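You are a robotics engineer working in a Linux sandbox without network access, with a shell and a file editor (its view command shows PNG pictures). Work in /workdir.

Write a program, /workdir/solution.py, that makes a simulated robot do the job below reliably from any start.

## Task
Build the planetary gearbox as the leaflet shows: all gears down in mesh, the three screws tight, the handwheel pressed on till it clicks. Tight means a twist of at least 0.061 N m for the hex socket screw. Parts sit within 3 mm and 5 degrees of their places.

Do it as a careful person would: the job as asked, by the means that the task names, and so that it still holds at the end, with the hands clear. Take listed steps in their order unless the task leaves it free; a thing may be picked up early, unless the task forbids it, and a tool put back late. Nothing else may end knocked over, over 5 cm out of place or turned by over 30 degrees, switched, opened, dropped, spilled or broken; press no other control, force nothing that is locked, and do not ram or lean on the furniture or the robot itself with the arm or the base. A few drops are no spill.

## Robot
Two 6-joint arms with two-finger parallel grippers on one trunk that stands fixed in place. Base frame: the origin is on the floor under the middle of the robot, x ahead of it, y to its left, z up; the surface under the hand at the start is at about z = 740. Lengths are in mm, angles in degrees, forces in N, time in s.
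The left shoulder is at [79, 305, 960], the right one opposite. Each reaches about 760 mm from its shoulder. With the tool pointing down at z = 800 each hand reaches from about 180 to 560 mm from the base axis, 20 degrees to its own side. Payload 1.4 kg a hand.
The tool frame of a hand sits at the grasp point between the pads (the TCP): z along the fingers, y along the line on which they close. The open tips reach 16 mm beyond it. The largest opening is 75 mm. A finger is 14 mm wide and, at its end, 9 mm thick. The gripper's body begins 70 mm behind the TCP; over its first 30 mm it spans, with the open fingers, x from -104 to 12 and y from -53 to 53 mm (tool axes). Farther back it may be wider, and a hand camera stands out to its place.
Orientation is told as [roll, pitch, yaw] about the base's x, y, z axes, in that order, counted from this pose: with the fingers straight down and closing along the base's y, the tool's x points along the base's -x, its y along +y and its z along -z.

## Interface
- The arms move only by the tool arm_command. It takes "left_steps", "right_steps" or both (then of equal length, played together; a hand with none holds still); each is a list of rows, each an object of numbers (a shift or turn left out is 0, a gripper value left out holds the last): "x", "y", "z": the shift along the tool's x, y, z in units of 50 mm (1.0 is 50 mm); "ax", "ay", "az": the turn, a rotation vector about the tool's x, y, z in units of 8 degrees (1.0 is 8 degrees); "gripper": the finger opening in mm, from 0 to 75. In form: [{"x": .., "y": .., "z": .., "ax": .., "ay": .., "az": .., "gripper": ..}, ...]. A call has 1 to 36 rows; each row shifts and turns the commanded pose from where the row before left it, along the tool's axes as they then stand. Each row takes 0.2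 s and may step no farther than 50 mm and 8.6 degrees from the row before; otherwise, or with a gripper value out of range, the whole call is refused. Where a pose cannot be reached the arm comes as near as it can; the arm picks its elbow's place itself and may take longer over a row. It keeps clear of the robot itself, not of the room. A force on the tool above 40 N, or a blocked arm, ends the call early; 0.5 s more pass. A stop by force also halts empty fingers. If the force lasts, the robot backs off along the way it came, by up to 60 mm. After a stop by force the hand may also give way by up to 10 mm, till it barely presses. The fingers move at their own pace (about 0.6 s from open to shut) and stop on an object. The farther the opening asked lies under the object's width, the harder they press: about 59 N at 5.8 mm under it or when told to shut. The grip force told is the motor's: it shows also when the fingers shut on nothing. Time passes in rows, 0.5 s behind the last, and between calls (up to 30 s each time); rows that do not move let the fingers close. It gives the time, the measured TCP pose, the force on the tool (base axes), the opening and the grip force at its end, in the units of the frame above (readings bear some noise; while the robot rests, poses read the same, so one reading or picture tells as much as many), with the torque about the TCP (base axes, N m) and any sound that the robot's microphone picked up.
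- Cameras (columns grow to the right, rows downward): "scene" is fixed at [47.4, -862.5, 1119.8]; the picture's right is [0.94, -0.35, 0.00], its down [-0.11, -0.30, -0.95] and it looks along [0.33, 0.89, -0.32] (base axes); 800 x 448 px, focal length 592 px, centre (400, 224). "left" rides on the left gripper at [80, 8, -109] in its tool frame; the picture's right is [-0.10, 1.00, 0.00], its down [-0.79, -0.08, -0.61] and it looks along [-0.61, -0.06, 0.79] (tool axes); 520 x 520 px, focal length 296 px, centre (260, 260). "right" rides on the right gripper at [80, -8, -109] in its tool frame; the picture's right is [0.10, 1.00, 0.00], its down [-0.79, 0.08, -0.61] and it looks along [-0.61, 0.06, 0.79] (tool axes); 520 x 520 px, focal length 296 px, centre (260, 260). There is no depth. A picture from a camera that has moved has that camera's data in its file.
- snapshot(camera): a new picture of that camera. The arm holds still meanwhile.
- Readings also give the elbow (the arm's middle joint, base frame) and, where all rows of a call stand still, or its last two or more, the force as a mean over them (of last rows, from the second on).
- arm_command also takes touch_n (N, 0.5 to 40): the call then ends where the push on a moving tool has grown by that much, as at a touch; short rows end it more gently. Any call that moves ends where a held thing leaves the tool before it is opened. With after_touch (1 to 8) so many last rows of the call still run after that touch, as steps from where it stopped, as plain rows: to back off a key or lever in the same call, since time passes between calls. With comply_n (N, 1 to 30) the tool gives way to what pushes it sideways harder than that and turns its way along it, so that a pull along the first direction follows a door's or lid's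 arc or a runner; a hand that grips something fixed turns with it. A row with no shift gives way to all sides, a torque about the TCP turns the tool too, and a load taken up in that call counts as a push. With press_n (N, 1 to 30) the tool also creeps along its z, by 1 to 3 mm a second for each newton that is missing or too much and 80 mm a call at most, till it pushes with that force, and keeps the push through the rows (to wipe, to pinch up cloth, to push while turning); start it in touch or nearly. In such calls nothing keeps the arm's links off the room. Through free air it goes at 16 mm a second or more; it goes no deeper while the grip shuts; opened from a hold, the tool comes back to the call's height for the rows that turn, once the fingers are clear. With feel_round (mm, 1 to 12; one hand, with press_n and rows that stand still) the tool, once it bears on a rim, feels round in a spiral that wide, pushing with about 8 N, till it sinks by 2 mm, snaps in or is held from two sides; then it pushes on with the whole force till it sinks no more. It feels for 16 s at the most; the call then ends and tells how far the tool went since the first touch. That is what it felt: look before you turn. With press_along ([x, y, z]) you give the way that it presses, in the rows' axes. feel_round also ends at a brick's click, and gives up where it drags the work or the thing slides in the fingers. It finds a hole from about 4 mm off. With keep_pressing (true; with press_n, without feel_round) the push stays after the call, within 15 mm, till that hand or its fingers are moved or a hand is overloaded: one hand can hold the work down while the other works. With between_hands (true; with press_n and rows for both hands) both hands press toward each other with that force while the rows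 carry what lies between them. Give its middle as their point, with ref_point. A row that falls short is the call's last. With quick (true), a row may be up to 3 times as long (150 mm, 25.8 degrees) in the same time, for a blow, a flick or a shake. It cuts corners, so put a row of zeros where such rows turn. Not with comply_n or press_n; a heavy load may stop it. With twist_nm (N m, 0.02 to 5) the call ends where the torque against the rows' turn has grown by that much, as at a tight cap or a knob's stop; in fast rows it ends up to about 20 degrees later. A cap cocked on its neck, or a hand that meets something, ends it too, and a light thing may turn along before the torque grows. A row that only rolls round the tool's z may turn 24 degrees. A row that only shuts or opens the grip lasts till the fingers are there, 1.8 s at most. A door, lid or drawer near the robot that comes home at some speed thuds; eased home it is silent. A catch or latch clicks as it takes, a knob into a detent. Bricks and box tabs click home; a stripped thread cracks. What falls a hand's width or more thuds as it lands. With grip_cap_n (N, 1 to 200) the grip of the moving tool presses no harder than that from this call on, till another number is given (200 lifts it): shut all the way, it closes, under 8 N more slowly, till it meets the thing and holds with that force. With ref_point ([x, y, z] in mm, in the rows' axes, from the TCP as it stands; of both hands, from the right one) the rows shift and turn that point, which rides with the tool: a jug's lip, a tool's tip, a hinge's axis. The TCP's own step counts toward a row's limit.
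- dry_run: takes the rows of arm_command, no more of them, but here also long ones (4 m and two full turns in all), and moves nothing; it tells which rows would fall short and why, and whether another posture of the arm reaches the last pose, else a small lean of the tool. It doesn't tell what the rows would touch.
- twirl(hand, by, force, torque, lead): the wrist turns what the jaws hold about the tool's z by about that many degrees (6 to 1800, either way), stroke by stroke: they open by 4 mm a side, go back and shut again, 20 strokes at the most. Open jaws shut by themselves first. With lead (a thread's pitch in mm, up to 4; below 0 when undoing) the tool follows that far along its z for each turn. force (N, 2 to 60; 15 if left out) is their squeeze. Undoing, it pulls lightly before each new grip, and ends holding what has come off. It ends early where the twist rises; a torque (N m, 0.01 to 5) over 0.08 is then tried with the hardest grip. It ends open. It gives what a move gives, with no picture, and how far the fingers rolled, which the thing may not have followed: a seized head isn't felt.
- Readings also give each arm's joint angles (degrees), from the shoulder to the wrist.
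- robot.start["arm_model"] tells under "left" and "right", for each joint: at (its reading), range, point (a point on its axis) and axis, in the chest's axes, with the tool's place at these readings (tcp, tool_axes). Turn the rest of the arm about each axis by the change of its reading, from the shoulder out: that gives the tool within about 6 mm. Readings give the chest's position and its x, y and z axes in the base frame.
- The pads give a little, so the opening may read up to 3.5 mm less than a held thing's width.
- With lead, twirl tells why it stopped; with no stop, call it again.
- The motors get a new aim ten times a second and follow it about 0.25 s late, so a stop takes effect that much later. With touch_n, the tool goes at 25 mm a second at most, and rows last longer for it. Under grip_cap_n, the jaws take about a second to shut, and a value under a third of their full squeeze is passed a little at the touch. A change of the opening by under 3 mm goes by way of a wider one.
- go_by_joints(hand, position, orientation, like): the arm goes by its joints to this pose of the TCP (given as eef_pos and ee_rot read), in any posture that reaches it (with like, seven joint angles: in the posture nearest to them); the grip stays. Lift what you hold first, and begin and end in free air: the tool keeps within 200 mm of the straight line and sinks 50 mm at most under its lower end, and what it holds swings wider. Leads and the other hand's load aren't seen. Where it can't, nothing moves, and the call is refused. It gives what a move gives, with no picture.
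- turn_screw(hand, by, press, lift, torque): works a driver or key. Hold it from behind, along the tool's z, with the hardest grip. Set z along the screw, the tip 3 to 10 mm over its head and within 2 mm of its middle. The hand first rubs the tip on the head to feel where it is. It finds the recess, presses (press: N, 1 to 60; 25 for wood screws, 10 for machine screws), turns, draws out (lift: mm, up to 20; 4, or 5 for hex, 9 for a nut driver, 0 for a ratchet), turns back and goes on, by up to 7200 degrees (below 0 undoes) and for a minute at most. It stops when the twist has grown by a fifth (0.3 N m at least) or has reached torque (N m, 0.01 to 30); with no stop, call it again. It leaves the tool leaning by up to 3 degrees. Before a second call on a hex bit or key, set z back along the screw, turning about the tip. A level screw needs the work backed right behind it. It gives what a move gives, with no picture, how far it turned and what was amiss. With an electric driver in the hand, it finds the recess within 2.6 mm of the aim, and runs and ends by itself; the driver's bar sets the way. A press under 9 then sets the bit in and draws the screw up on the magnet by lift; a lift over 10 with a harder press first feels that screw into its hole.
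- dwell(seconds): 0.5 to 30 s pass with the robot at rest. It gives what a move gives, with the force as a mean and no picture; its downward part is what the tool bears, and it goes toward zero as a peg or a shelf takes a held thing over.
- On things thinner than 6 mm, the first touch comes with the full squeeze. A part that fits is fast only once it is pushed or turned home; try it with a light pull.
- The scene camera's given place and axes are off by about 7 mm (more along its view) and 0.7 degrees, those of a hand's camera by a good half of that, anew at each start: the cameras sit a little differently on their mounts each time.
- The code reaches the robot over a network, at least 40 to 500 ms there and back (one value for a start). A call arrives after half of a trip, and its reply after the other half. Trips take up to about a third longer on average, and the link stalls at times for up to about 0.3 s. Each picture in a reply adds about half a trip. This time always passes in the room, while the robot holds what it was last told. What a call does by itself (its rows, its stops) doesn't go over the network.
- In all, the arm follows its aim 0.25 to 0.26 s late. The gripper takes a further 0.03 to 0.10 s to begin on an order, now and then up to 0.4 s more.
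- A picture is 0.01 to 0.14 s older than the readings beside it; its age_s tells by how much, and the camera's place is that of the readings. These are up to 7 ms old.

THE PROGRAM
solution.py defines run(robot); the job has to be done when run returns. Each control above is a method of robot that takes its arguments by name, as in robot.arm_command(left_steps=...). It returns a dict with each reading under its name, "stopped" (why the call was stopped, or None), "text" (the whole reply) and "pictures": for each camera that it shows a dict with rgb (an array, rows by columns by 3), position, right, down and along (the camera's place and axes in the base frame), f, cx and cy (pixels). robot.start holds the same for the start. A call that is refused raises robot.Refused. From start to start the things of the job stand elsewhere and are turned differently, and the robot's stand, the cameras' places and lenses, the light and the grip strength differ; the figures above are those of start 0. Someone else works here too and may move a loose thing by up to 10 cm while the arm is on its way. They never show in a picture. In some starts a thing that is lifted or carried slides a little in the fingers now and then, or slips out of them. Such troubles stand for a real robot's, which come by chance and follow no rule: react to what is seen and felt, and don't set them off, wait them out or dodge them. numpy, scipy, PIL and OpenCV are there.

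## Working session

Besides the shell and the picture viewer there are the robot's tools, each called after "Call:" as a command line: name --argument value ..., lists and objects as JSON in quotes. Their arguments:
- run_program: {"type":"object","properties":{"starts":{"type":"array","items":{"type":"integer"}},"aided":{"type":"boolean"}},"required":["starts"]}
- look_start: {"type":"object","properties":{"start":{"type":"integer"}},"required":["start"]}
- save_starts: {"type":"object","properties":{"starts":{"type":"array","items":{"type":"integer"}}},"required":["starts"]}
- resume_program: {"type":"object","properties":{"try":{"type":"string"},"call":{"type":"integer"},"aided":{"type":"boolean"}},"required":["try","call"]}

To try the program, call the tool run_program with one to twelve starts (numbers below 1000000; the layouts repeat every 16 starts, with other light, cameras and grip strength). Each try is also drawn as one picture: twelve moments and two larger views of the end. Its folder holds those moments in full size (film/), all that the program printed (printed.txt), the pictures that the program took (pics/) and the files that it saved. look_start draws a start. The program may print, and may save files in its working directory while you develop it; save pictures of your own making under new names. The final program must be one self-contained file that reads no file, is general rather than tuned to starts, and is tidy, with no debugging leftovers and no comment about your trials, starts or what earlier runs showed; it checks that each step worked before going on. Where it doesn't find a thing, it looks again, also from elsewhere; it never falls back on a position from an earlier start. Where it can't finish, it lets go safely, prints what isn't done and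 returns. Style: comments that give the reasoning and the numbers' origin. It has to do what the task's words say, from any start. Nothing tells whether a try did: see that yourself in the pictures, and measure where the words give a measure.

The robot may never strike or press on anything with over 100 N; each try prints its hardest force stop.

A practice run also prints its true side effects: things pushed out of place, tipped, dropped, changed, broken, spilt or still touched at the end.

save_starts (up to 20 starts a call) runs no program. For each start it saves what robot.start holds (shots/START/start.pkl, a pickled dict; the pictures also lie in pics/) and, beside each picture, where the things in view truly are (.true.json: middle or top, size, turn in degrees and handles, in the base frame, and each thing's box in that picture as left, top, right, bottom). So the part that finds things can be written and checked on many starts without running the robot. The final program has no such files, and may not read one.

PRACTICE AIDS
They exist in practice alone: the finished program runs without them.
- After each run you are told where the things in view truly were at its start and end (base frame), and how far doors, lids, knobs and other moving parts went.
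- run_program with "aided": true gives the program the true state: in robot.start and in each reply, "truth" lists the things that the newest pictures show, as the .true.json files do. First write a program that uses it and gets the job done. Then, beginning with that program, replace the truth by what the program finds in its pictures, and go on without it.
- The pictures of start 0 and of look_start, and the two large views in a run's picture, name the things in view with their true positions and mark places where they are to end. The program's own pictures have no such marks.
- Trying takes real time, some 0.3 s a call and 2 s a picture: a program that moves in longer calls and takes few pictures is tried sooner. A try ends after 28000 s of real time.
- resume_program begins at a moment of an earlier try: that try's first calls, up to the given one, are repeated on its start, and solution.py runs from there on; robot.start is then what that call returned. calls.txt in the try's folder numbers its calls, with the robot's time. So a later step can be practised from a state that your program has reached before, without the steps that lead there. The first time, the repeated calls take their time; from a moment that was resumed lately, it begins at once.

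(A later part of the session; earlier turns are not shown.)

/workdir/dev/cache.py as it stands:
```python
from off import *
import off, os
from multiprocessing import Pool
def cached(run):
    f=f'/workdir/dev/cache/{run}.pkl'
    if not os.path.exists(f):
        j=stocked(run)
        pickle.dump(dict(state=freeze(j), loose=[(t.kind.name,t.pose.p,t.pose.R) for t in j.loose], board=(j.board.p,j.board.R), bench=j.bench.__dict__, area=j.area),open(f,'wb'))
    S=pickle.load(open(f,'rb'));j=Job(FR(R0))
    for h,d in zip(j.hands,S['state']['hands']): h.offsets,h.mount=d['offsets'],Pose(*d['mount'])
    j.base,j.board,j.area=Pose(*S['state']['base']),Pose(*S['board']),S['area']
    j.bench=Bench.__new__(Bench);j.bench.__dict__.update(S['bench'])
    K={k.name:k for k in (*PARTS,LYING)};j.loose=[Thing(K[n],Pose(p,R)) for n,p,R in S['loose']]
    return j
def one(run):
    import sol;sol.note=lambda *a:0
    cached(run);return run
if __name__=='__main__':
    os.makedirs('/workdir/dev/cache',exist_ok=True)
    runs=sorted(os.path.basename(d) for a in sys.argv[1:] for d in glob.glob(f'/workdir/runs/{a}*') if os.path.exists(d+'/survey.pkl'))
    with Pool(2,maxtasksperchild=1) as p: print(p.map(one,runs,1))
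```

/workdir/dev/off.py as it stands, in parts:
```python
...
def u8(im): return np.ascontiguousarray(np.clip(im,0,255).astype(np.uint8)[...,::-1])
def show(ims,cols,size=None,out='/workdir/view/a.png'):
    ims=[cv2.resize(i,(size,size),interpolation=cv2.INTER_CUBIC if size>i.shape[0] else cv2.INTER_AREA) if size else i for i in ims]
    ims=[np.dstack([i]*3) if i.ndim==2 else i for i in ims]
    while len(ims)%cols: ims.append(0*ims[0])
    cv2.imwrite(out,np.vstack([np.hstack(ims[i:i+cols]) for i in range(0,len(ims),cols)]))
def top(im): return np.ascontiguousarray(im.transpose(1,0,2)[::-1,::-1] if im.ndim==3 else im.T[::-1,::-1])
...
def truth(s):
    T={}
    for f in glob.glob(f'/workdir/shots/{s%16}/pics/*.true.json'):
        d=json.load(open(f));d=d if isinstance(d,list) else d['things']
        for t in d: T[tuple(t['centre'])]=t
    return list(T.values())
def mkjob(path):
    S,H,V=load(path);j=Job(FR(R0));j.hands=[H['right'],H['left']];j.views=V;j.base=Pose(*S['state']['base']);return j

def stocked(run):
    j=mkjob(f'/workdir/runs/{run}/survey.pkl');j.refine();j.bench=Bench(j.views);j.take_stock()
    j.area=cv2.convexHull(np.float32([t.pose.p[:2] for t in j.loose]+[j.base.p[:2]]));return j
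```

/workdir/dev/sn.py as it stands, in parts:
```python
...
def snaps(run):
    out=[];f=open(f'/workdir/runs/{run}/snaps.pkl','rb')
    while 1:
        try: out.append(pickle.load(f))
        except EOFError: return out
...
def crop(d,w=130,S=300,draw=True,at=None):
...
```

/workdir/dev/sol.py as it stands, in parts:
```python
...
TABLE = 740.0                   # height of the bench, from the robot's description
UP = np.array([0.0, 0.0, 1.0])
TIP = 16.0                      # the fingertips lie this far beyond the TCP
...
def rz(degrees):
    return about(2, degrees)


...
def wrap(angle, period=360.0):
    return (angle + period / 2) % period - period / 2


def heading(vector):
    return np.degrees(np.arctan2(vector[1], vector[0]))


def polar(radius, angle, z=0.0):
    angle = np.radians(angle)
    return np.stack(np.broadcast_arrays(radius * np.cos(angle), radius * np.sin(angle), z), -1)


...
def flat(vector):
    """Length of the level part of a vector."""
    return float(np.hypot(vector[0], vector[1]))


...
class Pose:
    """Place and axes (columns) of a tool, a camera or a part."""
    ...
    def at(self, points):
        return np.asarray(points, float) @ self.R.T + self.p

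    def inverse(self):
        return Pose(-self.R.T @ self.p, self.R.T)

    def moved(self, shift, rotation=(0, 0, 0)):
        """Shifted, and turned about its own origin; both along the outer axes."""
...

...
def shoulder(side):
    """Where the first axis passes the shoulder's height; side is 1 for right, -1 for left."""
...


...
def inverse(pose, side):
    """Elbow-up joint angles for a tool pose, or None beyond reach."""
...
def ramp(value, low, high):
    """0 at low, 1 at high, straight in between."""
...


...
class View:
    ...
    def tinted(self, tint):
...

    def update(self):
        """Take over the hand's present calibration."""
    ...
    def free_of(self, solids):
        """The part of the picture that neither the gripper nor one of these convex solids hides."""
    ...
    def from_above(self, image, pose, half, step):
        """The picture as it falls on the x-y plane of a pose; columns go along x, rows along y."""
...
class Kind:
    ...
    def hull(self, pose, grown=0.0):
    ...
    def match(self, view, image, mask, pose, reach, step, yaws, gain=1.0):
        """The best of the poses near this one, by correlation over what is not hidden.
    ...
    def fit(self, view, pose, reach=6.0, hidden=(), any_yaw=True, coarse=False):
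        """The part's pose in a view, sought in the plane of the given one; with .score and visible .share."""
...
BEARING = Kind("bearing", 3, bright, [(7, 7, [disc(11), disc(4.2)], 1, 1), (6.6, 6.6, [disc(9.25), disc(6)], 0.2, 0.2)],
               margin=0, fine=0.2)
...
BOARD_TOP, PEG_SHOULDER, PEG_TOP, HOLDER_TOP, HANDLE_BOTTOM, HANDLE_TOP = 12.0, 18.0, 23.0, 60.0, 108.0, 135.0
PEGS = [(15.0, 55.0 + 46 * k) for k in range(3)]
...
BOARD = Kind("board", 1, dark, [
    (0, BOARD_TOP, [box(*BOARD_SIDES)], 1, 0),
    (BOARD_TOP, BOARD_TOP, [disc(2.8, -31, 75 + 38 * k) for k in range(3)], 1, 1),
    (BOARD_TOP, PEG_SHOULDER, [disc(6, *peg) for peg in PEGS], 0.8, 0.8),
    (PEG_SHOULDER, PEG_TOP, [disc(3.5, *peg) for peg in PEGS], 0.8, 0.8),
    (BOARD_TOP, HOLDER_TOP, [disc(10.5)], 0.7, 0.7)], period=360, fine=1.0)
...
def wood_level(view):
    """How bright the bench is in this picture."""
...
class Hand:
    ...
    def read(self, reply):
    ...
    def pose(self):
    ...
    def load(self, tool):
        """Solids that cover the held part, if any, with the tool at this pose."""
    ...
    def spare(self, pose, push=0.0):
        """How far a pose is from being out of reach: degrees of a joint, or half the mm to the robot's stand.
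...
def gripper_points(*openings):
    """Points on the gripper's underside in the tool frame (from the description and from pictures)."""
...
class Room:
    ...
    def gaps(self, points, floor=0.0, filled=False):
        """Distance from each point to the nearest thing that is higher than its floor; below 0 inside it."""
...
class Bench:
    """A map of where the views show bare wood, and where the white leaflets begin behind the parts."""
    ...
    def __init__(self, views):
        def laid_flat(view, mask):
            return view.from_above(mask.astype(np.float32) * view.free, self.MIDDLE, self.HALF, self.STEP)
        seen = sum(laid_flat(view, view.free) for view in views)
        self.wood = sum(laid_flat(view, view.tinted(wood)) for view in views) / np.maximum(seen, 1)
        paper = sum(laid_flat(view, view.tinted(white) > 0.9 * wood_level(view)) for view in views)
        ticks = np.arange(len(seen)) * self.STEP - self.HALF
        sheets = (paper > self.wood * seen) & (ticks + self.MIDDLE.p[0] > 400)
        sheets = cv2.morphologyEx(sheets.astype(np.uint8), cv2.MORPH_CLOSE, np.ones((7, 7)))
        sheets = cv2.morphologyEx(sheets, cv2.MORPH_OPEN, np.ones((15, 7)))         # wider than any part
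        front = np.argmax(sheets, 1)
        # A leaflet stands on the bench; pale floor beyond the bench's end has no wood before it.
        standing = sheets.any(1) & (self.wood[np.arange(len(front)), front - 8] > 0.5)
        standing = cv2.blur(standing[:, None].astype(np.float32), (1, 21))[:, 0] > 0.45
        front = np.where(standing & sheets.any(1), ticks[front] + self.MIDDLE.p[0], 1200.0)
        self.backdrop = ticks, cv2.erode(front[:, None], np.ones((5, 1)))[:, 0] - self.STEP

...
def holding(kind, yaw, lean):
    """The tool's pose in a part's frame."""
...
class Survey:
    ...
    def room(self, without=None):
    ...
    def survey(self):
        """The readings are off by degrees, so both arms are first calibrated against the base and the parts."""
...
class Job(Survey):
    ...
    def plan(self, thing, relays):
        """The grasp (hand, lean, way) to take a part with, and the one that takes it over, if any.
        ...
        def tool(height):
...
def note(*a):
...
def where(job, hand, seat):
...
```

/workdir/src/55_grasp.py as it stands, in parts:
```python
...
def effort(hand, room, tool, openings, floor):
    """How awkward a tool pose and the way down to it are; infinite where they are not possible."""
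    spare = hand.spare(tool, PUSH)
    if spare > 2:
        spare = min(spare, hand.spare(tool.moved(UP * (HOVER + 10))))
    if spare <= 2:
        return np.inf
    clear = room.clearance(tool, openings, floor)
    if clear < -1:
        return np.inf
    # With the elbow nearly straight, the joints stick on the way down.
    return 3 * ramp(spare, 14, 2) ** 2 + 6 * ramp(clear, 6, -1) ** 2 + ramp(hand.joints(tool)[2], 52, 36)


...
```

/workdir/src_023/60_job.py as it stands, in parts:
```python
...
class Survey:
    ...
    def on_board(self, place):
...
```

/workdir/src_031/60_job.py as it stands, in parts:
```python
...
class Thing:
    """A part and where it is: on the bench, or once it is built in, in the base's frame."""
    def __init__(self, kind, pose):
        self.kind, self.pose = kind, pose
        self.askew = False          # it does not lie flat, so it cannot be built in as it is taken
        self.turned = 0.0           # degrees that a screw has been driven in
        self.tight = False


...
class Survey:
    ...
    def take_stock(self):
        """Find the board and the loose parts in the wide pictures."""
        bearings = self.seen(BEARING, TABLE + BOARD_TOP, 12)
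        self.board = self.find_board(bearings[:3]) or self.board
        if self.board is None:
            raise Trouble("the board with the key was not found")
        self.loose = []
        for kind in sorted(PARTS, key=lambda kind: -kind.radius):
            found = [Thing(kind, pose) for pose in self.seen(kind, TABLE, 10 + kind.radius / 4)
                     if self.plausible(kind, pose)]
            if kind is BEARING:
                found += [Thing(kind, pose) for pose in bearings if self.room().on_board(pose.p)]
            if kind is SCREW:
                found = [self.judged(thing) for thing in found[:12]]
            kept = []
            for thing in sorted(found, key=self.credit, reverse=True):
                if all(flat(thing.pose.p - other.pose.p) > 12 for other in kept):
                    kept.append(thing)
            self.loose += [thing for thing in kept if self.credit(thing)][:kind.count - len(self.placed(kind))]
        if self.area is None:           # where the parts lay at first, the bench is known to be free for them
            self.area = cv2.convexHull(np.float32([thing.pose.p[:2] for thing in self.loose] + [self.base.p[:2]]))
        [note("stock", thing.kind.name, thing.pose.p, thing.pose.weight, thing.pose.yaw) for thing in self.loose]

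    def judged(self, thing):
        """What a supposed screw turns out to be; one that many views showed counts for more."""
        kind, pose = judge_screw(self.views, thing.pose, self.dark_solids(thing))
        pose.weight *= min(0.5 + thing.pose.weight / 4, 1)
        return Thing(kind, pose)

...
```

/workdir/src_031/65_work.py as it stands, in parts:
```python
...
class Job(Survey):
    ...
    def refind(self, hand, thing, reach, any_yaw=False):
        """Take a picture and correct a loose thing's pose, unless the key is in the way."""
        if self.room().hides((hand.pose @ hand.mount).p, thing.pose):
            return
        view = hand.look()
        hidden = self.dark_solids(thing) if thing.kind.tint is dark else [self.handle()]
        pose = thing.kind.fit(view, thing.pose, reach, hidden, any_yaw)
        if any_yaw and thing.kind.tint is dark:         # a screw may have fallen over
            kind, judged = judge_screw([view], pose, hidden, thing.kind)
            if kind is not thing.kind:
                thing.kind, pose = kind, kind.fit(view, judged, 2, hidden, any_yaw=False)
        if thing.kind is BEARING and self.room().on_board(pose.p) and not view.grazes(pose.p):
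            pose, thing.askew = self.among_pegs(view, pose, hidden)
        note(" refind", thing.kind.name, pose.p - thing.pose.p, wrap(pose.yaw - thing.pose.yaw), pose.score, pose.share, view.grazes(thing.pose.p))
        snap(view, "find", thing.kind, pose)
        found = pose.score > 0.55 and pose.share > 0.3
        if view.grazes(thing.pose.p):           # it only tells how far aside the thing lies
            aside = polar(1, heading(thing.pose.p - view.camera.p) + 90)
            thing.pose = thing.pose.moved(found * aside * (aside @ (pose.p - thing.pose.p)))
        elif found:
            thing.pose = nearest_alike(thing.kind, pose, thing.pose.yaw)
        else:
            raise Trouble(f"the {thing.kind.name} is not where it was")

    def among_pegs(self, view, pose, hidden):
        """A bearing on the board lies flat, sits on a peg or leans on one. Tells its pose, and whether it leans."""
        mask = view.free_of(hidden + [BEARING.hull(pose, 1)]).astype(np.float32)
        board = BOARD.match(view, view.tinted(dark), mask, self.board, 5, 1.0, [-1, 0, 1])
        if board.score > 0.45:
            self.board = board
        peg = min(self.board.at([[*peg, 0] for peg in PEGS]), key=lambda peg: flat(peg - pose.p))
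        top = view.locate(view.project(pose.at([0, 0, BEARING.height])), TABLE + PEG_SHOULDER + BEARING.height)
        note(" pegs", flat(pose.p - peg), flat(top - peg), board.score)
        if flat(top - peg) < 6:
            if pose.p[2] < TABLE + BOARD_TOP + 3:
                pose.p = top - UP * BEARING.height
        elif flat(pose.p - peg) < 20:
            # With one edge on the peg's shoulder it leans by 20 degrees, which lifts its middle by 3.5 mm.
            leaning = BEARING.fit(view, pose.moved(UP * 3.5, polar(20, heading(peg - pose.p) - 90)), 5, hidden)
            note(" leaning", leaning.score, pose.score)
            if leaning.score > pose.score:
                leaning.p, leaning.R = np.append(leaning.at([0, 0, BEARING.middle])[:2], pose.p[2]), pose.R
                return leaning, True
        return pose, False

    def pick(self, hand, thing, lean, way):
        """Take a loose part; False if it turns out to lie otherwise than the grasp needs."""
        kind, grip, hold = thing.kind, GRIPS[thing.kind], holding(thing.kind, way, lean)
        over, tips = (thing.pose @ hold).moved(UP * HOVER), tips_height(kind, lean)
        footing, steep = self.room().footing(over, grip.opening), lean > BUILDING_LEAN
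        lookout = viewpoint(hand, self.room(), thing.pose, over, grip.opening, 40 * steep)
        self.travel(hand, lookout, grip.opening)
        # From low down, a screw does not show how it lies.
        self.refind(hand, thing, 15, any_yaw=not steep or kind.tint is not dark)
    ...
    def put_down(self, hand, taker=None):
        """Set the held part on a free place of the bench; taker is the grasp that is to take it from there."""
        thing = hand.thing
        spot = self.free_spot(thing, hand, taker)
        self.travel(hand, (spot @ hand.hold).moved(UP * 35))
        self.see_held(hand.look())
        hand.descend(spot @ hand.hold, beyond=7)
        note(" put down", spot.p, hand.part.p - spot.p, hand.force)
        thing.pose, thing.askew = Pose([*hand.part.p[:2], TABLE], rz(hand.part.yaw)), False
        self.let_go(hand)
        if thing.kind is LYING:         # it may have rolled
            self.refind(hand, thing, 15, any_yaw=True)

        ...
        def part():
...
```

```bash
cd /workdir/dev && cat > t86.py <<'E'
from off import *
import sol;sol.note=lambda *a:0
j=stocked('031_start169');B=j.bench
print([(t['name'][:8],t['centre'],t.get('size'),t.get('yaw')) for t in truth(169)])
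print([(t.kind.name,t.pose.p) for t in j.loose])
y,x=B.backdrop;print(np.column_stack([y,x])[40:220:6].T)
def laid(v,m): return v.from_above(m.astype(np.float32)*v.free,B.MIDDLE,B.HALF,B.STEP)
seen=sum(laid(v,v.free) for v in j.views);paper=sum(laid(v,v.tinted(white)>0.9*wood_level(v)) for v in j.views)
rgb=np.dstack([sum(laid(v,v.rgb[...,c]) for v in j.views)/np.maximum(seen,1) for c in range(3)])
a=u8(rgb);b=u8(np.dstack([paper/np.maximum(seen,1)*255,B.wood*255,0*seen]))
for r,xx in enumerate(x):
    c=int((xx-600+700)/5)
    if c<a.shape[1]: a[r,c]=b[r,c]=(255,0,0)
show([top(a[40:240,40:240]),top(b[40:240,40:240])],2,700)
E
python3 t86.py
```

```text
[('gearbox ', [436.0, -134.0, 754.0], [132.0, 132.0, 28.0], 178.0), ('ball bea', [535.0, -244.0, 761.0], [22.0, 22.0, 7.0], -90.0), ('planet g', [561.0, 264.0, 747.0], [39.0, 39.0, 14.0], -13.0), ('ball bea', [516.0, -293.0, 755.0], [22.0, 22.0, 7.0], -74.0), ('planet g', [543.0, 133.0, 747.0], [39.0, 39.0, 14.0], 17.0), ('ball bea', [500.0, -336.0, 755.0], [22.0, 22.0, 7.0], -103.0), ('planet g', [434.0, 167.0, 747.0], [39.0, 39.0, 14.0], 53.0), ('sun gear', [387.0, -312.0, 759.0], [27.0, 27.0, 38.0], 12.0), ('ring gea', [447.0, 21.0, 747.0], [114.0, 114.0, 15.0], 83.0), ('three-ar', [604.0, -146.0, 744.0], [96.0, 85.0, 8.0], -83.0), ('hex sock', [536.0, -5.0, 747.0], [8.0, 8.0, 15.0], 78.0), ('hex sock', [591.0, 26.0, 747.0], [8.0, 8.0, 15.0], -95.0), ('hex sock', [422.0, -247.0, 747.0], [8.0, 8.0, 15.0], 164.0), ('handwhee', [693.0, -379.0, 748.0], [34.0, 34.0, 16.0], 155.0), ('tee hand', [520.0, -391.0, 813.0], [72.0, 20.0, 122.0], 0.0), ('model pl', [471.0, 412.0, 749.0], [190.0, 104.0, 18.0], -90.0)]
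[('ring gear', array([453.17,   2.44, 740.  ])), ('keeper', array([ 592.1 , -173.56,  740.  ])), ('planet', array([446.27, 152.07, 740.  ])), ('planet', array([552.28, 112.62, 740.  ])), ('planet', array([576.74, 242.56, 740.  ])), ('handwheel', array([ 687.43, -411.08,  740.  ])), ('sun gear', array([ 379.79, -330.12,  740.  ])), ('bearing', array([ 534.15, -269.49,  752.  ])), ('bearing', array([ 508.71, -315.25,  752.  ])), ('bearing', array([ 492.08, -357.9 ,  752.  ])), ('screw', array([ 417.55, -265.31,  740.  ])), ('screw', array([540.19, -28.66, 740.  ])), ('screw', array([597.73,   1.  , 740.  ]))]
[[-500. -470. -440. -410. -380. -350. -320. -290. -260. -230. -200. -170. -140. -110.  -80.  -50.  -20.   10.   40.   70.  100.  130.  160.  190.  220.  250.  280.  310.  340.  370.]
 [1195. 1195. 1195.  755.  725.  720.  720.  715.  715.  715.  425. 1195. 1195.  700.  700.  695.  695.  695.  695.  725.  760.  815.  870.  930. 1195. 1195. 1195.  705.  705.  705.]]
```

View /workdir/view/a.png

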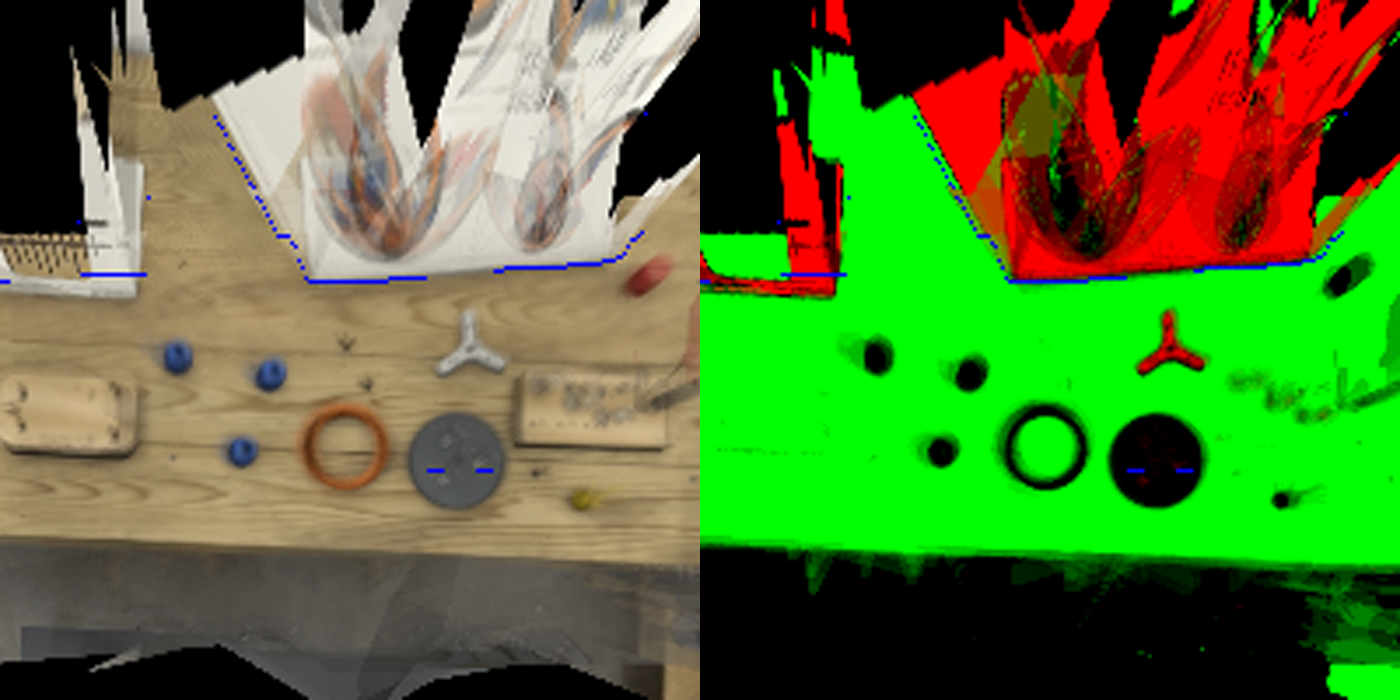

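```bash
cd /workdir && python3 - <<'E'
p='src/50_room.py';s=open(p).read()
s=s.replace("sheets = (paper > self.wood * seen) & (ticks + self.MIDDLE.p[0] > 400)","sheets = (paper > np.maximum(self.wood, 0.2) * seen) & (ticks + self.MIDDLE.p[0] > 400)      # steel only glints")
open(p,'w').write(s)
E
dev/build.sh dev/dbg.py dev/r7.py; cd dev; cat > t87.py <<'E'
from cache import *
import sol
def one(run):
    sol.note=lambda *a:0
    j=mkjob(f'/workdir/runs/{run}/survey.pkl');c=cached(run)
    for h,g in zip(j.hands,c.hands): h.offsets,h.mount=g.offsets,g.mount
    for v in j.views: v.update()
    B=Bench(j.views);f=f'/workdir/dev/cache/{run}.pkl';S=pickle.load(open(f,'rb'));old=S['bench']['backdrop'][1];S['bench']=B.__dict__;pickle.dump(S,open(f,'wb'))
    y,x=B.backdrop;m=np.abs(y)<460
    return f"{run} min {x[m].min()} old {old[m].min()} "+' '.join(f"{min(v,999):.0f}" for v in x[m][::12])
if __name__=='__main__':
    runs=sorted((os.path.basename(f)[:-4] for f in glob.glob('/workdir/dev/cache/*.pkl')),key=lambda r:int(r.split('start')[1])%16)
    with Pool(2,maxtasksperchild=1) as p:
        for l in p.imap(one,runs): print(l,flush=True)
E
time python3 t87.py; cat > t88.py <<'E'
from cache import *
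import sol
sol.note=lambda *a:0
for run in ('030_start144','031_start162','030_start147','031_start164','030_start151','031_start171'):
    j=cached(run);B=sorted([t for t in j.loose if t.kind is BEARING],key=lambda t:flat(t.pose.p-j.board.p));th=B[0]
    j.loose=[t for t in j.loose if t not in B[1:]]
    (hand,lean,way),taker=j.plan(th,0);room=j.room(th);tool=(th.pose@holding(BEARING,way,lean)).moved(-UP*.5)
    P=gripper_points(22,32);g=room.gaps(tool.at(P),th.pose.p[2]*(P[:,2]==TIP));k=g-5*ramp(P[:,2],-20,-60)
    print(run,j.board.inverse().at(th.pose.p),lean,wrap(tool.yaw+180),'spare',hand.spare(tool,4))
    for z in np.unique(P[:,2].round()):
        m=np.where(P[:,2].round()==z)[0];i=m[np.argmin(k[m])]
        if k[i]<4: print('   ',P[i],round(g[i],1),round(k[i],1),j.board.inverse().at(tool.at(P[i])))
E
python3 t88.py
```

```text
030_start144 min 560.0 old 560.0 999 665 560 560 560 560 560 560 560 999 999 999 999 999 560 560
031_start160 min 560.0 old 560.0 999 999 565 565 565 560 560 560 560 999 999 999 999 999 999 999
030_start145 min 590.0 old 590.0 780 780 630 620 620 625 620 620 625 625 999 999 999 999 590 680
031_start162 min 675.0 old 675.0 999 999 999 785 675 675 680 685 690 765 700 845 830 999 999 999
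030_start147 min 620.0 old 620.0 999 999 999 999 999 999 670 650 645 635 635 635 620 620 999 765
031_start163 min 620.0 old 620.0 999 999 999 999 999 999 665 650 645 635 635 635 620 620 999 999
031_start164 min 530.0 old 530.0 999 999 999 770 600 595 590 585 580 580 580 715 999 999 530 530
031_start165 min 580.0 old 580.0 999 999 999 625 620 610 600 595 585 580 580 999 999 999 999 999
030_start149 min 580.0 old 580.0 999 999 999 625 620 610 600 595 585 580 580 999 999 999 999 999
030_start150 min 570.0 old 570.0 999 730 575 575 575 575 575 570 570 580 999 999 999 999 999 999
031_start166 min 545.0 old 545.0 999 720 575 575 575 575 575 570 570 645 999 999 999 999 545 545
031_start167 min 615.0 old 615.0 999 999 999 940 999 999 999 635 635 630 620 620 620 615 630 695
030_start151 min 615.0 old 615.0 999 999 999 999 999 999 999 635 635 630 620 620 620 615 620 999
031_start168 min 500.0 old 500.0 855 999 790 530 530 530 530 530 530 530 999 999 999 500 500 500
030_start152 min 530.0 old 530.0 999 999 805 530 530 530 530 530 530 530 999 999 999 999 999 585
031_start169 min 695.0 old 425.0 999 735 720 715 710 705 700 695 695 760 845 999 999 705 780 999
030_start154 min 590.0 old 590.0 999 999 999 999 999 999 655 590 590 600 610 625 635 650 999 999
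030_start155 min 665.0 old 665.0 999 999 999 795 665 665 670 675 680 685 690 695 790 999 999 999
031_start171 min 665.0 old 665.0 999 999 999 770 665 665 670 675 680 685 695 695 785 999 999 999
031_start172 min 645.0 old 645.0 999 999 999 999 785 670 650 650 650 645 645 645 645 705 999 999
031_start173 min 600.0 old 600.0 999 999 615 615 620 625 635 640 645 655 999 999 999 999 600 600
030_start157 min 605.0 old 605.0 999 999 620 620 620 630 635 640 645 655 775 999 999 999 605 605
030_start158 min 635.0 old 635.0 999 890 690 670 665 655 645 640 635 650 999 999 999 999 635 635
030_start159 min 595.0 old 595.0 999 999 999 999 999 605 600 600 595 595 670 595 680 999 999 999
030_start144 [-5.31 52.63 12.  ] -7 50.0 spare 49.08610488470917
    [  80.  -18. -106.] 8.6 3.6 [-31.45  -9.44 143.63]
    [-17.  -16.    3.7] 0.4 0.4 [18.41 56.83 22.93]
    [ -7.  -15.5  16. ] 1.9 1.9 [10.93 48.18 11.94]
031_start162 [-0.59 45.93 12.  ] 0 70.0 spare 39.16300645257159
    [  69.33   18.   -113.33] 8.4 3.4 [-39.15 -14.44 141.33]
    [-12.  -11.    3.7] 1.3 1.3 [13.58 53.94 24.3 ]
    [ -7. -11.  16.] 0.5 0.5 [12.04 49.18 12.  ]
030_start147 [20.9 56.7 12. ] 0 110.0 spare 34.80226841889687
    [  69.33   18.   -113.33] 7.9 2.9 [ 27.06 -14.66 141.33]
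    [-2.33 11.   16.  ] -0.8 -0.8 [ 9.76 55.23 12.  ]
031_start164 [-5.65 57.82 12.  ] -7 40.0 spare 35.78983150431421
    [  12.  -50. -100.] 8.9 3.9 [ 25.79  18.9  129.39]
    [ 12. -50. -68.] 6.6 1.6 [22.67 16.56 97.63]
    [-17.  -16.    3.7] -0.1 -0.1 [18.35 55.79 22.93]
    [ -7.  -15.5  16. ] 2.3 2.3 [ 8.9  49.35 11.94]
030_start151 [-2.54 44.68 12.  ] 0 70.0 spare 41.893835222694555
    [  12.  -50. -100.] 7.7 2.7 [ 40.36  16.34 128.  ]
    [ 12. -50. -68.] 7.7 2.7 [40.36 16.34 96.  ]
    [-17.  -11.    3.7] 1.3 1.3 [13.6 56.9 24.3]
    [ -7. -11.  16.] 2.9 2.9 [10.19 47.5  12.  ]
031_start171 [-14.95  43.56  12.  ] 0 80.0 spare 39.2721218489604
    [-15.29 -25.     3.7 ] 1.3 1.3 [12.14 54.74 24.3 ]
    [ -7. -25.  16.] 3.4 3.4 [10.84 46.56 12.  ]
real	0m51.560s
user	1m30.795s
sys	0m6.121s
```

```bash
cd /workdir && python3 - <<'E'
p='src/55_grasp.py';s=open(p).read()
s=s.replace('''    if clear < -1:
        return np.inf
''','''    if clear < -4:              # less than that may be an error of the places, and the soft arm gives way to it
        return np.inf
''')
s=s.replace("6 * ramp(clear, 6, -1) ** 2 + ramp(hand","12 * ramp(clear, 6, -4) ** 2 + ramp(hand")
open(p,'w').write(s)
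p='src/60_job.py';s=open(p).read()
s=s.replace('''        self.askew = False          # it does not lie flat, so it cannot be built in as it is taken
''','''        self.askew = False          # it does not lie flat, so it cannot be built in as it is taken
        self.pegged = False         # a bearing that sits on a peg of the board
''')
s=s.replace('''found += [Thing(kind, pose) for pose in bearings if self.room().on_board(pose.p)]''','''found += [self.bearing_at(pose) for pose in bearings if self.room().on_board(pose.p)]''')
s=s.replace('''    def judged(self, thing):''','''    def peg_near(self, place):
        """The top of the nearest peg's shoulder."""
        return min(self.board.at([[*peg, PEG_SHOULDER] for peg in PEGS]), key=lambda peg: flat(peg - place))

    def bearing_at(self, pose):
        """A bearing that lies beside a peg is 17 mm from it; one that seems much nearer sits on it."""
        thing, peg = Thing(BEARING, pose), self.peg_near(pose.p)
        if flat(peg - pose.p) < 11:
            thing.pegged, pose.p = True, peg
        return thing

    def judged(self, thing):''')
open(p,'w').write(s)
p='src/65_work.py';s=open(p).read()
s=s.replace('''            pose, thing.askew = self.among_pegs(view, pose, hidden)''','''            pose = self.among_pegs(view, thing, pose, hidden)''')
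a=s.index("    def among_pegs(");b=s.index("    def pick(")
s=s[:a]+'''    def among_pegs(self, view, thing, pose, hidden):
        """A bearing on the board lies flat, sits on a peg or leans on one. Notes which it does, and tells its pose."""
        mask = view.free_of(hidden + [BEARING.hull(pose, 1)]).astype(np.float32)
        board = BOARD.match(view, view.tinted(dark), mask, self.board, 5, 1.0, [-1, 0, 1])
        if board.score > 0.45:
            self.board = board
        peg, step = self.peg_near(pose.p), PEG_SHOULDER - BOARD_TOP
        sight = pose.at([0, 0, BEARING.height]) - view.camera.p
        low, high = (pose.p + sight / sight[2] * step * (level - thing.pegged) for level in (0, 1))
        note(" pegs", flat(low - peg), flat(high - peg), board.score, thing.pegged)
        thing.pegged, thing.askew = flat(high - peg) < 6, False
        pose.p = high if thing.pegged else low
        if not thing.pegged and flat(low - peg) < 20:
            # With one edge on the peg's shoulder it leans by 20 degrees, which lifts its middle by 3.5 mm.
            leaning = BEARING.fit(view, pose.moved(UP * 3.5, polar(20, heading(peg - low) - 90)), 5, hidden)
            note(" leaning", leaning.score, pose.score)
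            if leaning.score > pose.score:
                leaning.p, leaning.R = np.append(leaning.at([0, 0, BEARING.middle])[:2], low[2]), pose.R
                thing.askew, pose = True, leaning
        return pose

'''+s[b:]
s=s.replace('''        thing.pose, thing.askew = Pose([*hand.part.p[:2], TABLE], rz(hand.part.yaw)), False
''','''        thing.pose = Pose([*hand.part.p[:2], TABLE], rz(hand.part.yaw))
        thing.askew = thing.pegged = False
''')
open(p,'w').write(s)
E
grep -hE "^ pegs" runs/03[01]_*/log.txt | awk '{printf "%.0f/%.0f ",$2,$3}'; echo; awk '/^== /{p=($2=="bearing")} p' runs/031_start167/log.txt | grep -vE "^ base|^   #|judged|^stock|spot|board" | cut -c1-130 | head -90
```

```text
3/2 2/2 24/26 25/29 25/26 2/1 2/2 28/31 30/34 41/43 41/44 3/2 1/2 3/0 1/1 25/28 25/29 45/48 45/49 17/14 19/22 20/23 30/33 31/35 45/48 45/50 2/1 1/3 20/20 15/18 15/18 43/45 45/45 4/2 1/1 44/46 44/48 1/2 1/3 17/20 17/22 40/43 39/45 2/1 2/3 21/24 21/27 2/1 2/2 40/41 46/48 34/37 33/37 4/1 0/0 55/57 4/0 1/1 29/27 30/26 28/31 28/33 2/1 2/2 24/26 24/29 25/26 44/47 44/49 19/22 19/24 41/43 40/44 3/2 1/2 2/0 0/1 3/0 1/0 18/21 19/22 22/27 25/28 24/29 45/47 45/49 18/16 19/17 19/22 19/23 30/33 31/35 40/41 45/48 44/50 2/2 2/4 20/25 15/18 15/19 44/46 45/46 3/3 2/3 2/1 2/2 20/24 20/26 18/20 17/22 40/43 40/45 14/18 13/18 18/22 19/24 2/1 3/3 21/24 22/26 21/22 
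== bearing [438.8 -111.2 752.0] direct right 0 0.00 0.00 0.00 0.00 t 97.90
 pegs 45.32 48.26 0.54
 refind bearing [-0.7 -2.3 0.0] 0.00 0.84 1.00 False
 touch [-0.1 -0.4 -2.0] [0.2 0.2 -0.4] [1.4 0.6 4.5] 10.29 0
 pegs 44.39 50.36 0.65
 refind bearing [-1.1 1.1 0.0] 0.00 0.73 1.00 False
 at grasp [0.9 2.0 -0.5]
 shut 20.50 50.70 [1.0 -2.2 -0.1]
 held [-2.0 -0.2 16.6] [1.0 -2.4 -0.0] 0.00 0.75 0.78 20.50
 held [-2.0 0.0 16.6] [-0.0 0.2 0.0] 0.00 0.76 0.78 20.50
 held [-2.0 0.0 16.6] [-0.0 -0.0 -0.0] 0.00 0.78 0.78 20.50
 @ trial [0.2 -1.6 33.1 0.2 0.1 0.4] [0.4 0.6 0.5 -0.3 0.0 0.0]
 @ in [-0.7 1.0 28.8 0.5 0.1 0.4] [2.5 2.2 5.0] aside [0.0 0.0 0.0] -0.50 0 0.40
 @ on [-1.1 1.3 27.7 0.6 0.1 0.5] [-2.4 -3.3 8.9]
 held [-2.0 -0.0 16.6] [-0.0 -0.0 -0.0] 0.00 0.77 0.77 20.50
 @ down [-0.6 0.8 27.8 0.6 -0.0 0.6] [-2.4 -3.3 8.9]
 @ in [-2.0 -0.4 29.1 0.2 0.2 0.0] [2.2 1.7 4.3] aside [0.1 -0.4 0.0] -0.90 0 -0.30
 @ on [-2.2 0.0 28.1 0.2 -0.0 0.1] [-0.4 0.1 9.5]
 held [-2.0 -0.0 16.6] [-0.0 -0.0 -0.0] 0.00 0.78 0.77 20.50
 @ down [-2.3 0.1 28.0 0.4 0.1 0.1] [-0.4 0.1 9.5]
 @ in [-1.3 -0.2 28.9 0.4 -0.1 0.2] [1.5 1.2 3.8] aside [0.6 -0.1 0.0] -0.50 -0.40 -0.60
 @ on [-1.9 0.3 27.8 0.5 0.0 0.2] [-2.1 -1.9 7.7]
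 held [-2.0 -0.0 16.6] [0.0 0.0 0.0] 0.00 0.78 0.77 20.50
 @ down [-1.5 0.5 27.8 0.5 -0.0 0.2] [-2.1 -1.9 7.7]
 @ in [-0.3 0.9 29.1 0.7 0.1 0.3] [3.5 3.7 5.0] aside [1.0 -0.1 0.0] -1.30 0 -0.60
 @ on [-1.0 1.6 27.8 0.7 0.2 0.3] [-2.6 -2.6 10.0]
 held [-2.0 -0.0 16.6] [0.0 -0.0 -0.0] 0.00 0.78 0.77 20.50
 @ down [-1.1 1.2 27.8 0.5 0.2 0.3] [-2.6 -2.6 10.0]
 @ in [0.7 0.7 28.9 0.5 0.2 0.4] [1.5 -0.1 4.9] aside [0.5 -0.4 0.0] 0.20 0 -0.60
 @ on [0.3 1.3 27.8 0.6 0.1 0.4] [-0.8 -1.7 9.0]
 held [-2.0 -0.0 16.6] [-0.0 0.0 0.0] 0.00 0.78 0.77 20.50
 @ down [0.3 1.5 27.7 0.8 0.2 0.4] [-0.8 -1.7 9.0]
 @ in [-0.2 -0.7 25.6 -0.2 -0.3 0.0] [1.1 -0.4 1.6] aside [0.3 -0.6 0.0] -0.50 0.70 -0.60
 @ on [-2.0 -0.9 11.0 -0.1 0.0 -0.0] [0.5 1.3 5.4]
 built bearing [-0.3 -0.0 0.0] 0.00 0.70 1.00
== bearing [482.2 -141.9 752.0] direct right 0 0.18 0.03 0.21 0.18 t 203.30
 pegs 1.65 1.77 0.47
 refind bearing [-3.9 1.1 6.0] 0.00 0.75 1.00 False
 touch [0.6 -0.4 -2.7] [0.2 0.0 -0.4] [3.9 -0.4 5.5] 10.64 0
 pegs 1.65 3.76 0.35
 refind bearing [-1.3 0.1 0.0] 0.00 0.76 1.00 False
 at grasp [-0.5 0.4 -6.5]
 at grasp [-0.2 -0.4 0.6]
 shut 20.30 51.30 [0.0 0.4 0.6]
 held [-1.6 -0.1 15.9] [1.5 0.3 0.0] 0.00 0.81 0.77 20.30
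 held [-1.7 -0.2 15.9] [0.1 -0.1 -0.0] 0.00 0.73 0.77 20.30
 held [-1.7 -0.2 15.9] [-0.0 -0.1 -0.0] 0.00 0.74 0.77 20.30
 @ trial [-0.6 -1.1 34.1 -0.5 -0.2 -0.2] [0.4 0.8 0.2 -0.4 0.0 0.0]
 @ in [0.2 0.2 28.2 -0.4 -0.2 -0.2] [1.7 1.2 5.1] aside [0.0 0.0 0.0] -0.50 0 0.40
 @ on [-0.1 0.3 27.6 -0.3 -0.1 -0.3] [1.4 0.5 9.0]
 held [-1.6 -0.2 15.9] [-0.0 0.0 0.0] 0.00 0.74 0.77 20.30
 @ down [0.2 -0.4 27.6 -0.2 -0.1 -0.2] [1.4 0.5 9.0]
 @ in [-0.4 -0.3 28.4 -0.2 0.0 -0.2] [0.0 -0.5 5.3] aside [-0.4 -0.1 0.0] -0.90 0 -0.30
 @ on [-0.8 -0.3 27.6 -0.2 0.0 -0.2] [0.0 -0.6 9.4]
 held [-1.7 -0.2 15.9] [0.0 -0.0 -0.0] 0.00 0.75 0.77 20.30
 @ down [-0.7 0.2 27.6 -0.1 -0.0 -0.2] [0.0 -0.6 9.4]
 @ in [-0.3 0.3 28.3 -0.0 -0.2 -0.0] [0.2 -0.4 5.0] aside [-0.8 0.1 0.0] -0.50 -0.40 -0.60
 @ on [-0.6 0.3 27.5 -0.0 -0.1 -0.1] [2.0 1.5 10.2]
 held [-1.6 -0.2 15.9] [-0.0 0.0 0.0] 0.00 0.75 0.77 20.30
 @ down [-0.5 0.4 27.5 -0.0 -0.1 -0.1] [2.0 1.5 10.2]
 @ in [-1.3 -0.5 28.5 -0.1 -0.1 -0.1] [1.6 1.0 4.2] aside [-0.9 -0.2 0.0] -1.30 0 -0.60
 @ on [-1.8 -0.4 27.5 -0.1 -0.0 -0.1] [-0.2 -0.2 10.5]
 held [-1.7 -0.3 15.9] [0.0 -0.0 -0.0] 0.00 0.75 0.77 20.30
 @ down [-2.0 -0.9 27.5 -0.3 -0.1 -0.1] [-0.2 -0.2 10.5]
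 @ in [-0.2 0.2 28.3 -0.1 -0.2 -0.1] [1.2 0.6 4.4] aside [-1.0 0.1 0.0] 0.20 0 -0.60
 @ on [-0.6 0.4 27.6 -0.1 -0.1 -0.1] [0.5 0.4 10.1]
 held [-1.6 -0.2 15.9] [-0.0 0.0 0.0] 0.00 0.76 0.77 20.30
 @ down [-0.5 0.5 27.5 -0.1 -0.1 -0.1] [0.5 0.4 10.1]
 @ in [-0.4 0.9 28.1 0.0 -0.2 -0.1] [1.4 0.6 5.4] aside [-0.9 0.0 0.0] -0.50 0.70 -0.60
 @ on [-0.8 1.0 27.5 0.1 -0.2 -0.1] [0.3 -0.2 10.4]
 held [-1.6 -0.2 15.9] [-0.0 0.0 0.0] 0.00 0.77 0.77 20.30
 @ down [-0.7 1.5 27.6 0.4 -0.1 -0.0] [0.3 -0.2 10.4]
 @ in [-2.2 1.0 28.4 0.3 -0.0 0.1] [2.2 1.4 4.0] aside [-1.0 -0.1 0.0] -1.90 0 -0.60
 @ on [-2.6 0.9 27.5 0.3 -0.1 0.1] [1.6 1.7 9.7]
 held [-1.6 -0.2 15.9] [0.0 -0.0 -0.0] 0.00 0.75 0.77 20.30
 @ down [-2.6 0.8 27.5 0.1 -0.1 0.1] [1.6 1.7 9.7]
 @ in [-1.2 -0.0 28.5 0.0 -0.2 0.1] [1.8 0.4 4.4] aside [-0.9 -0.5 0.0] -0.50 -0.80 -0.60
 @ on [-1.7 -0.1 27.3 0.1 -0.1 0.0] [0.1 -1.7 11.3]
 held [-1.6 -0.2 15.9] [0.0 -0.0 -0.0] 0.00 0.75 0.77 20.30
 @ down [-1.6 -0.3 27.3 0.0 -0.1 0.0] [0.1 -1.7 11.3]
 @ in [1.2 0.4 28.2 0.1 -0.2 0.2] [1.5 0.6 4.9] aside [-0.6 -0.9 0.0] 0.90 0 -0.60
 @ on [0.8 0.6 27.5 0.1 0.0 0.1] [-0.9 -0.8 8.8]
 held [-1.6 -0.2 15.9] [-0.0 0.0 0.0] 0.00 0.75 0.77 20.30
 @ down [0.5 0.6 27.4 0.1 0.0 0.0] [-0.9 -0.8 8.8]
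 @ in [-3.2 -1.3 28.1 -0.1 0.1 -0.0] [0.7 -1.3 5.7] aside [-0.8 -1.0 0.0] -2.60 0 -0.60
 @ on [-3.5 -1.2 27.3 -0.1 0.3 0.0] [0.4 -0.2 9.0]
 held [-1.6 -0.2 15.9] [-0.0 -0.0 0.0] 0.00 0.76 0.77 20.30
 @ down [-3.3 -1.4 27.3 -0.1 0.3 0.1] [0.4 -0.2 9.0]
 @ in [-0.7 0.1 28.2 0.1 -0.2 0.3] [0.4 -1.4 5.3] aside [-0.5 -0.4 0.0] -0.50 0 -0.60
 @ on [-0.8 0.1 27.5 0.2 -0.1 0.3] [-1.3 -2.4 9.8]
```

```bash
cd /workdir && awk '/^== bearing \[482.2/{p=1} p&&n++<150' runs/031_start167/log.txt | grep -E "^ base|^   #|^==|^!!|@ in|built|put" | cut -c1-130 | head -70; cd dev; cat > t89.py <<'E'
from sn import *
D=snaps('031_start167');ims=[]
for i in map(int,sys.argv[1:]):
    ims.append(crop(D[i],110,400,draw=False))
show(ims,3)
E
python3 t89.py 4 5 15 16 17 19
```

```text
== bearing [482.2 -141.9 752.0] direct right 0 0.18 0.03 0.21 0.18 t 203.30
   # 11 find
   # 12 find
   # 13 held
   # 14 held
 base [2.0 -1.7 -1.0] -0.11 [0.3 -0.0] 98 3
   # 15 held
 base [-0.6 0.4 -0.9] 0.09 [0.4 0.0] 98 2
 @ in [0.2 0.2 28.2 -0.4 -0.2 -0.2] [1.7 1.2 5.1] aside [0.0 0.0 0.0] -0.50 0 0.40
   # 16 held
 base [-0.6 0.5 -1.0] -0.06 [0.5 -0.0] 95 1
 @ in [-0.4 -0.3 28.4 -0.2 0.0 -0.2] [0.0 -0.5 5.3] aside [-0.4 -0.1 0.0] -0.90 0 -0.30
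   # 17 held
 base [0.2 -0.5 -1.1] -0.06 [0.5 0.0] 97 1
 @ in [-0.3 0.3 28.3 -0.0 -0.2 -0.0] [0.2 -0.4 5.0] aside [-0.8 0.1 0.0] -0.50 -0.40 -0.60
   # 18 held
 base [-0.1 -0.2 -1.2] -0.02 [0.5 0.0] 98 1
 @ in [-1.3 -0.5 28.5 -0.1 -0.1 -0.1] [1.6 1.0 4.2] aside [-0.9 -0.2 0.0] -1.30 0 -0.60
   # 19 held
 base [-0.1 0.4 -1.0] 0.15 [0.5 0.1] 98 1
 @ in [-0.2 0.2 28.3 -0.1 -0.2 -0.1] [1.2 0.6 4.4] aside [-1.0 0.1 0.0] 0.20 0 -0.60
   # 20 held
 base [-0.0 -0.1 -1.1] -0.01 [0.5 0.1] 99 1
 @ in [-0.4 0.9 28.1 0.0 -0.2 -0.1] [1.4 0.6 5.4] aside [-0.9 0.0 0.0] -0.50 0.70 -0.60
   # 21 held
 base [0.2 -0.3 -1.3] -0.23 [0.5 -0.0] 99 1
 @ in [-2.2 1.0 28.4 0.3 -0.0 0.1] [2.2 1.4 4.0] aside [-1.0 -0.1 0.0] -1.90 0 -0.60
   # 22 held
 base [-0.1 0.0 -1.2] 0.12 [0.5 -0.0] 93 1
 @ in [-1.2 -0.0 28.5 0.0 -0.2 0.1] [1.8 0.4 4.4] aside [-0.9 -0.5 0.0] -0.50 -0.80 -0.60
   # 23 held
 base [-0.2 0.1 -1.1] 0.01 [0.5 0.0] 97 1
 @ in [1.2 0.4 28.2 0.1 -0.2 0.2] [1.5 0.6 4.9] aside [-0.6 -0.9 0.0] 0.90 0 -0.60
   # 24 held
 base [0.2 0.2 -1.1] 0.06 [0.4 0.0] 98 1
 @ in [-3.2 -1.3 28.1 -0.1 0.1 -0.0] [0.7 -1.3 5.7] aside [-0.8 -1.0 0.0] -2.60 0 -0.60
   # 25 held
 base [-0.3 0.1 -1.1] -0.02 [0.5 0.0] 97 1
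 @ in [-0.7 0.1 28.2 0.1 -0.2 0.3] [0.4 -1.4 5.3] aside [-0.5 -0.4 0.0] -0.50 0 -0.60
   # 26 held
 base [0.2 0.1 -1.1] 0.00 [0.5 0.0] 97 1
!! trouble the bearing did not go down
   # 27 held
 put down [355.0 -150.0 740.0] [-1.4 -0.7 -1.9] [0.3 -1.7 4.8]
 base [0.7 -2.4 -1.3] 0.10 [0.2 0.4] 118 3
== bearing [353.0 -152.2 740.0] direct right 0 0.00 0.01 0.01 0.00 t 390.00
   # 28 find
   # 29 find
   # 30 held
   # 31 held
 base [-0.3 1.3 1.6] -0.22 [0.3 0.1] 96 3
   # 32 held
 base [0.1 0.9 -0.2] 0.01 [0.4 -0.0] 99 1
 @ in [-0.4 -1.0 24.0 0.2 0.1 0.2] [0.8 0.9 1.7] aside [0.0 0.0 0.0] -0.50 0 0.40
 base [-1.1 -0.2 0.8] 0.03 [0.4 0.1] 104 3
   # 33 after
 built bearing [-0.6 -0.3 -0.0] 0.00 0.68 1.00
== bearing [459.2 -198.4 752.0] direct right 0 6.52 0.08 6.60 6.52 t 454.60
   # 34 find
   # 35 held
   # 36 held
```

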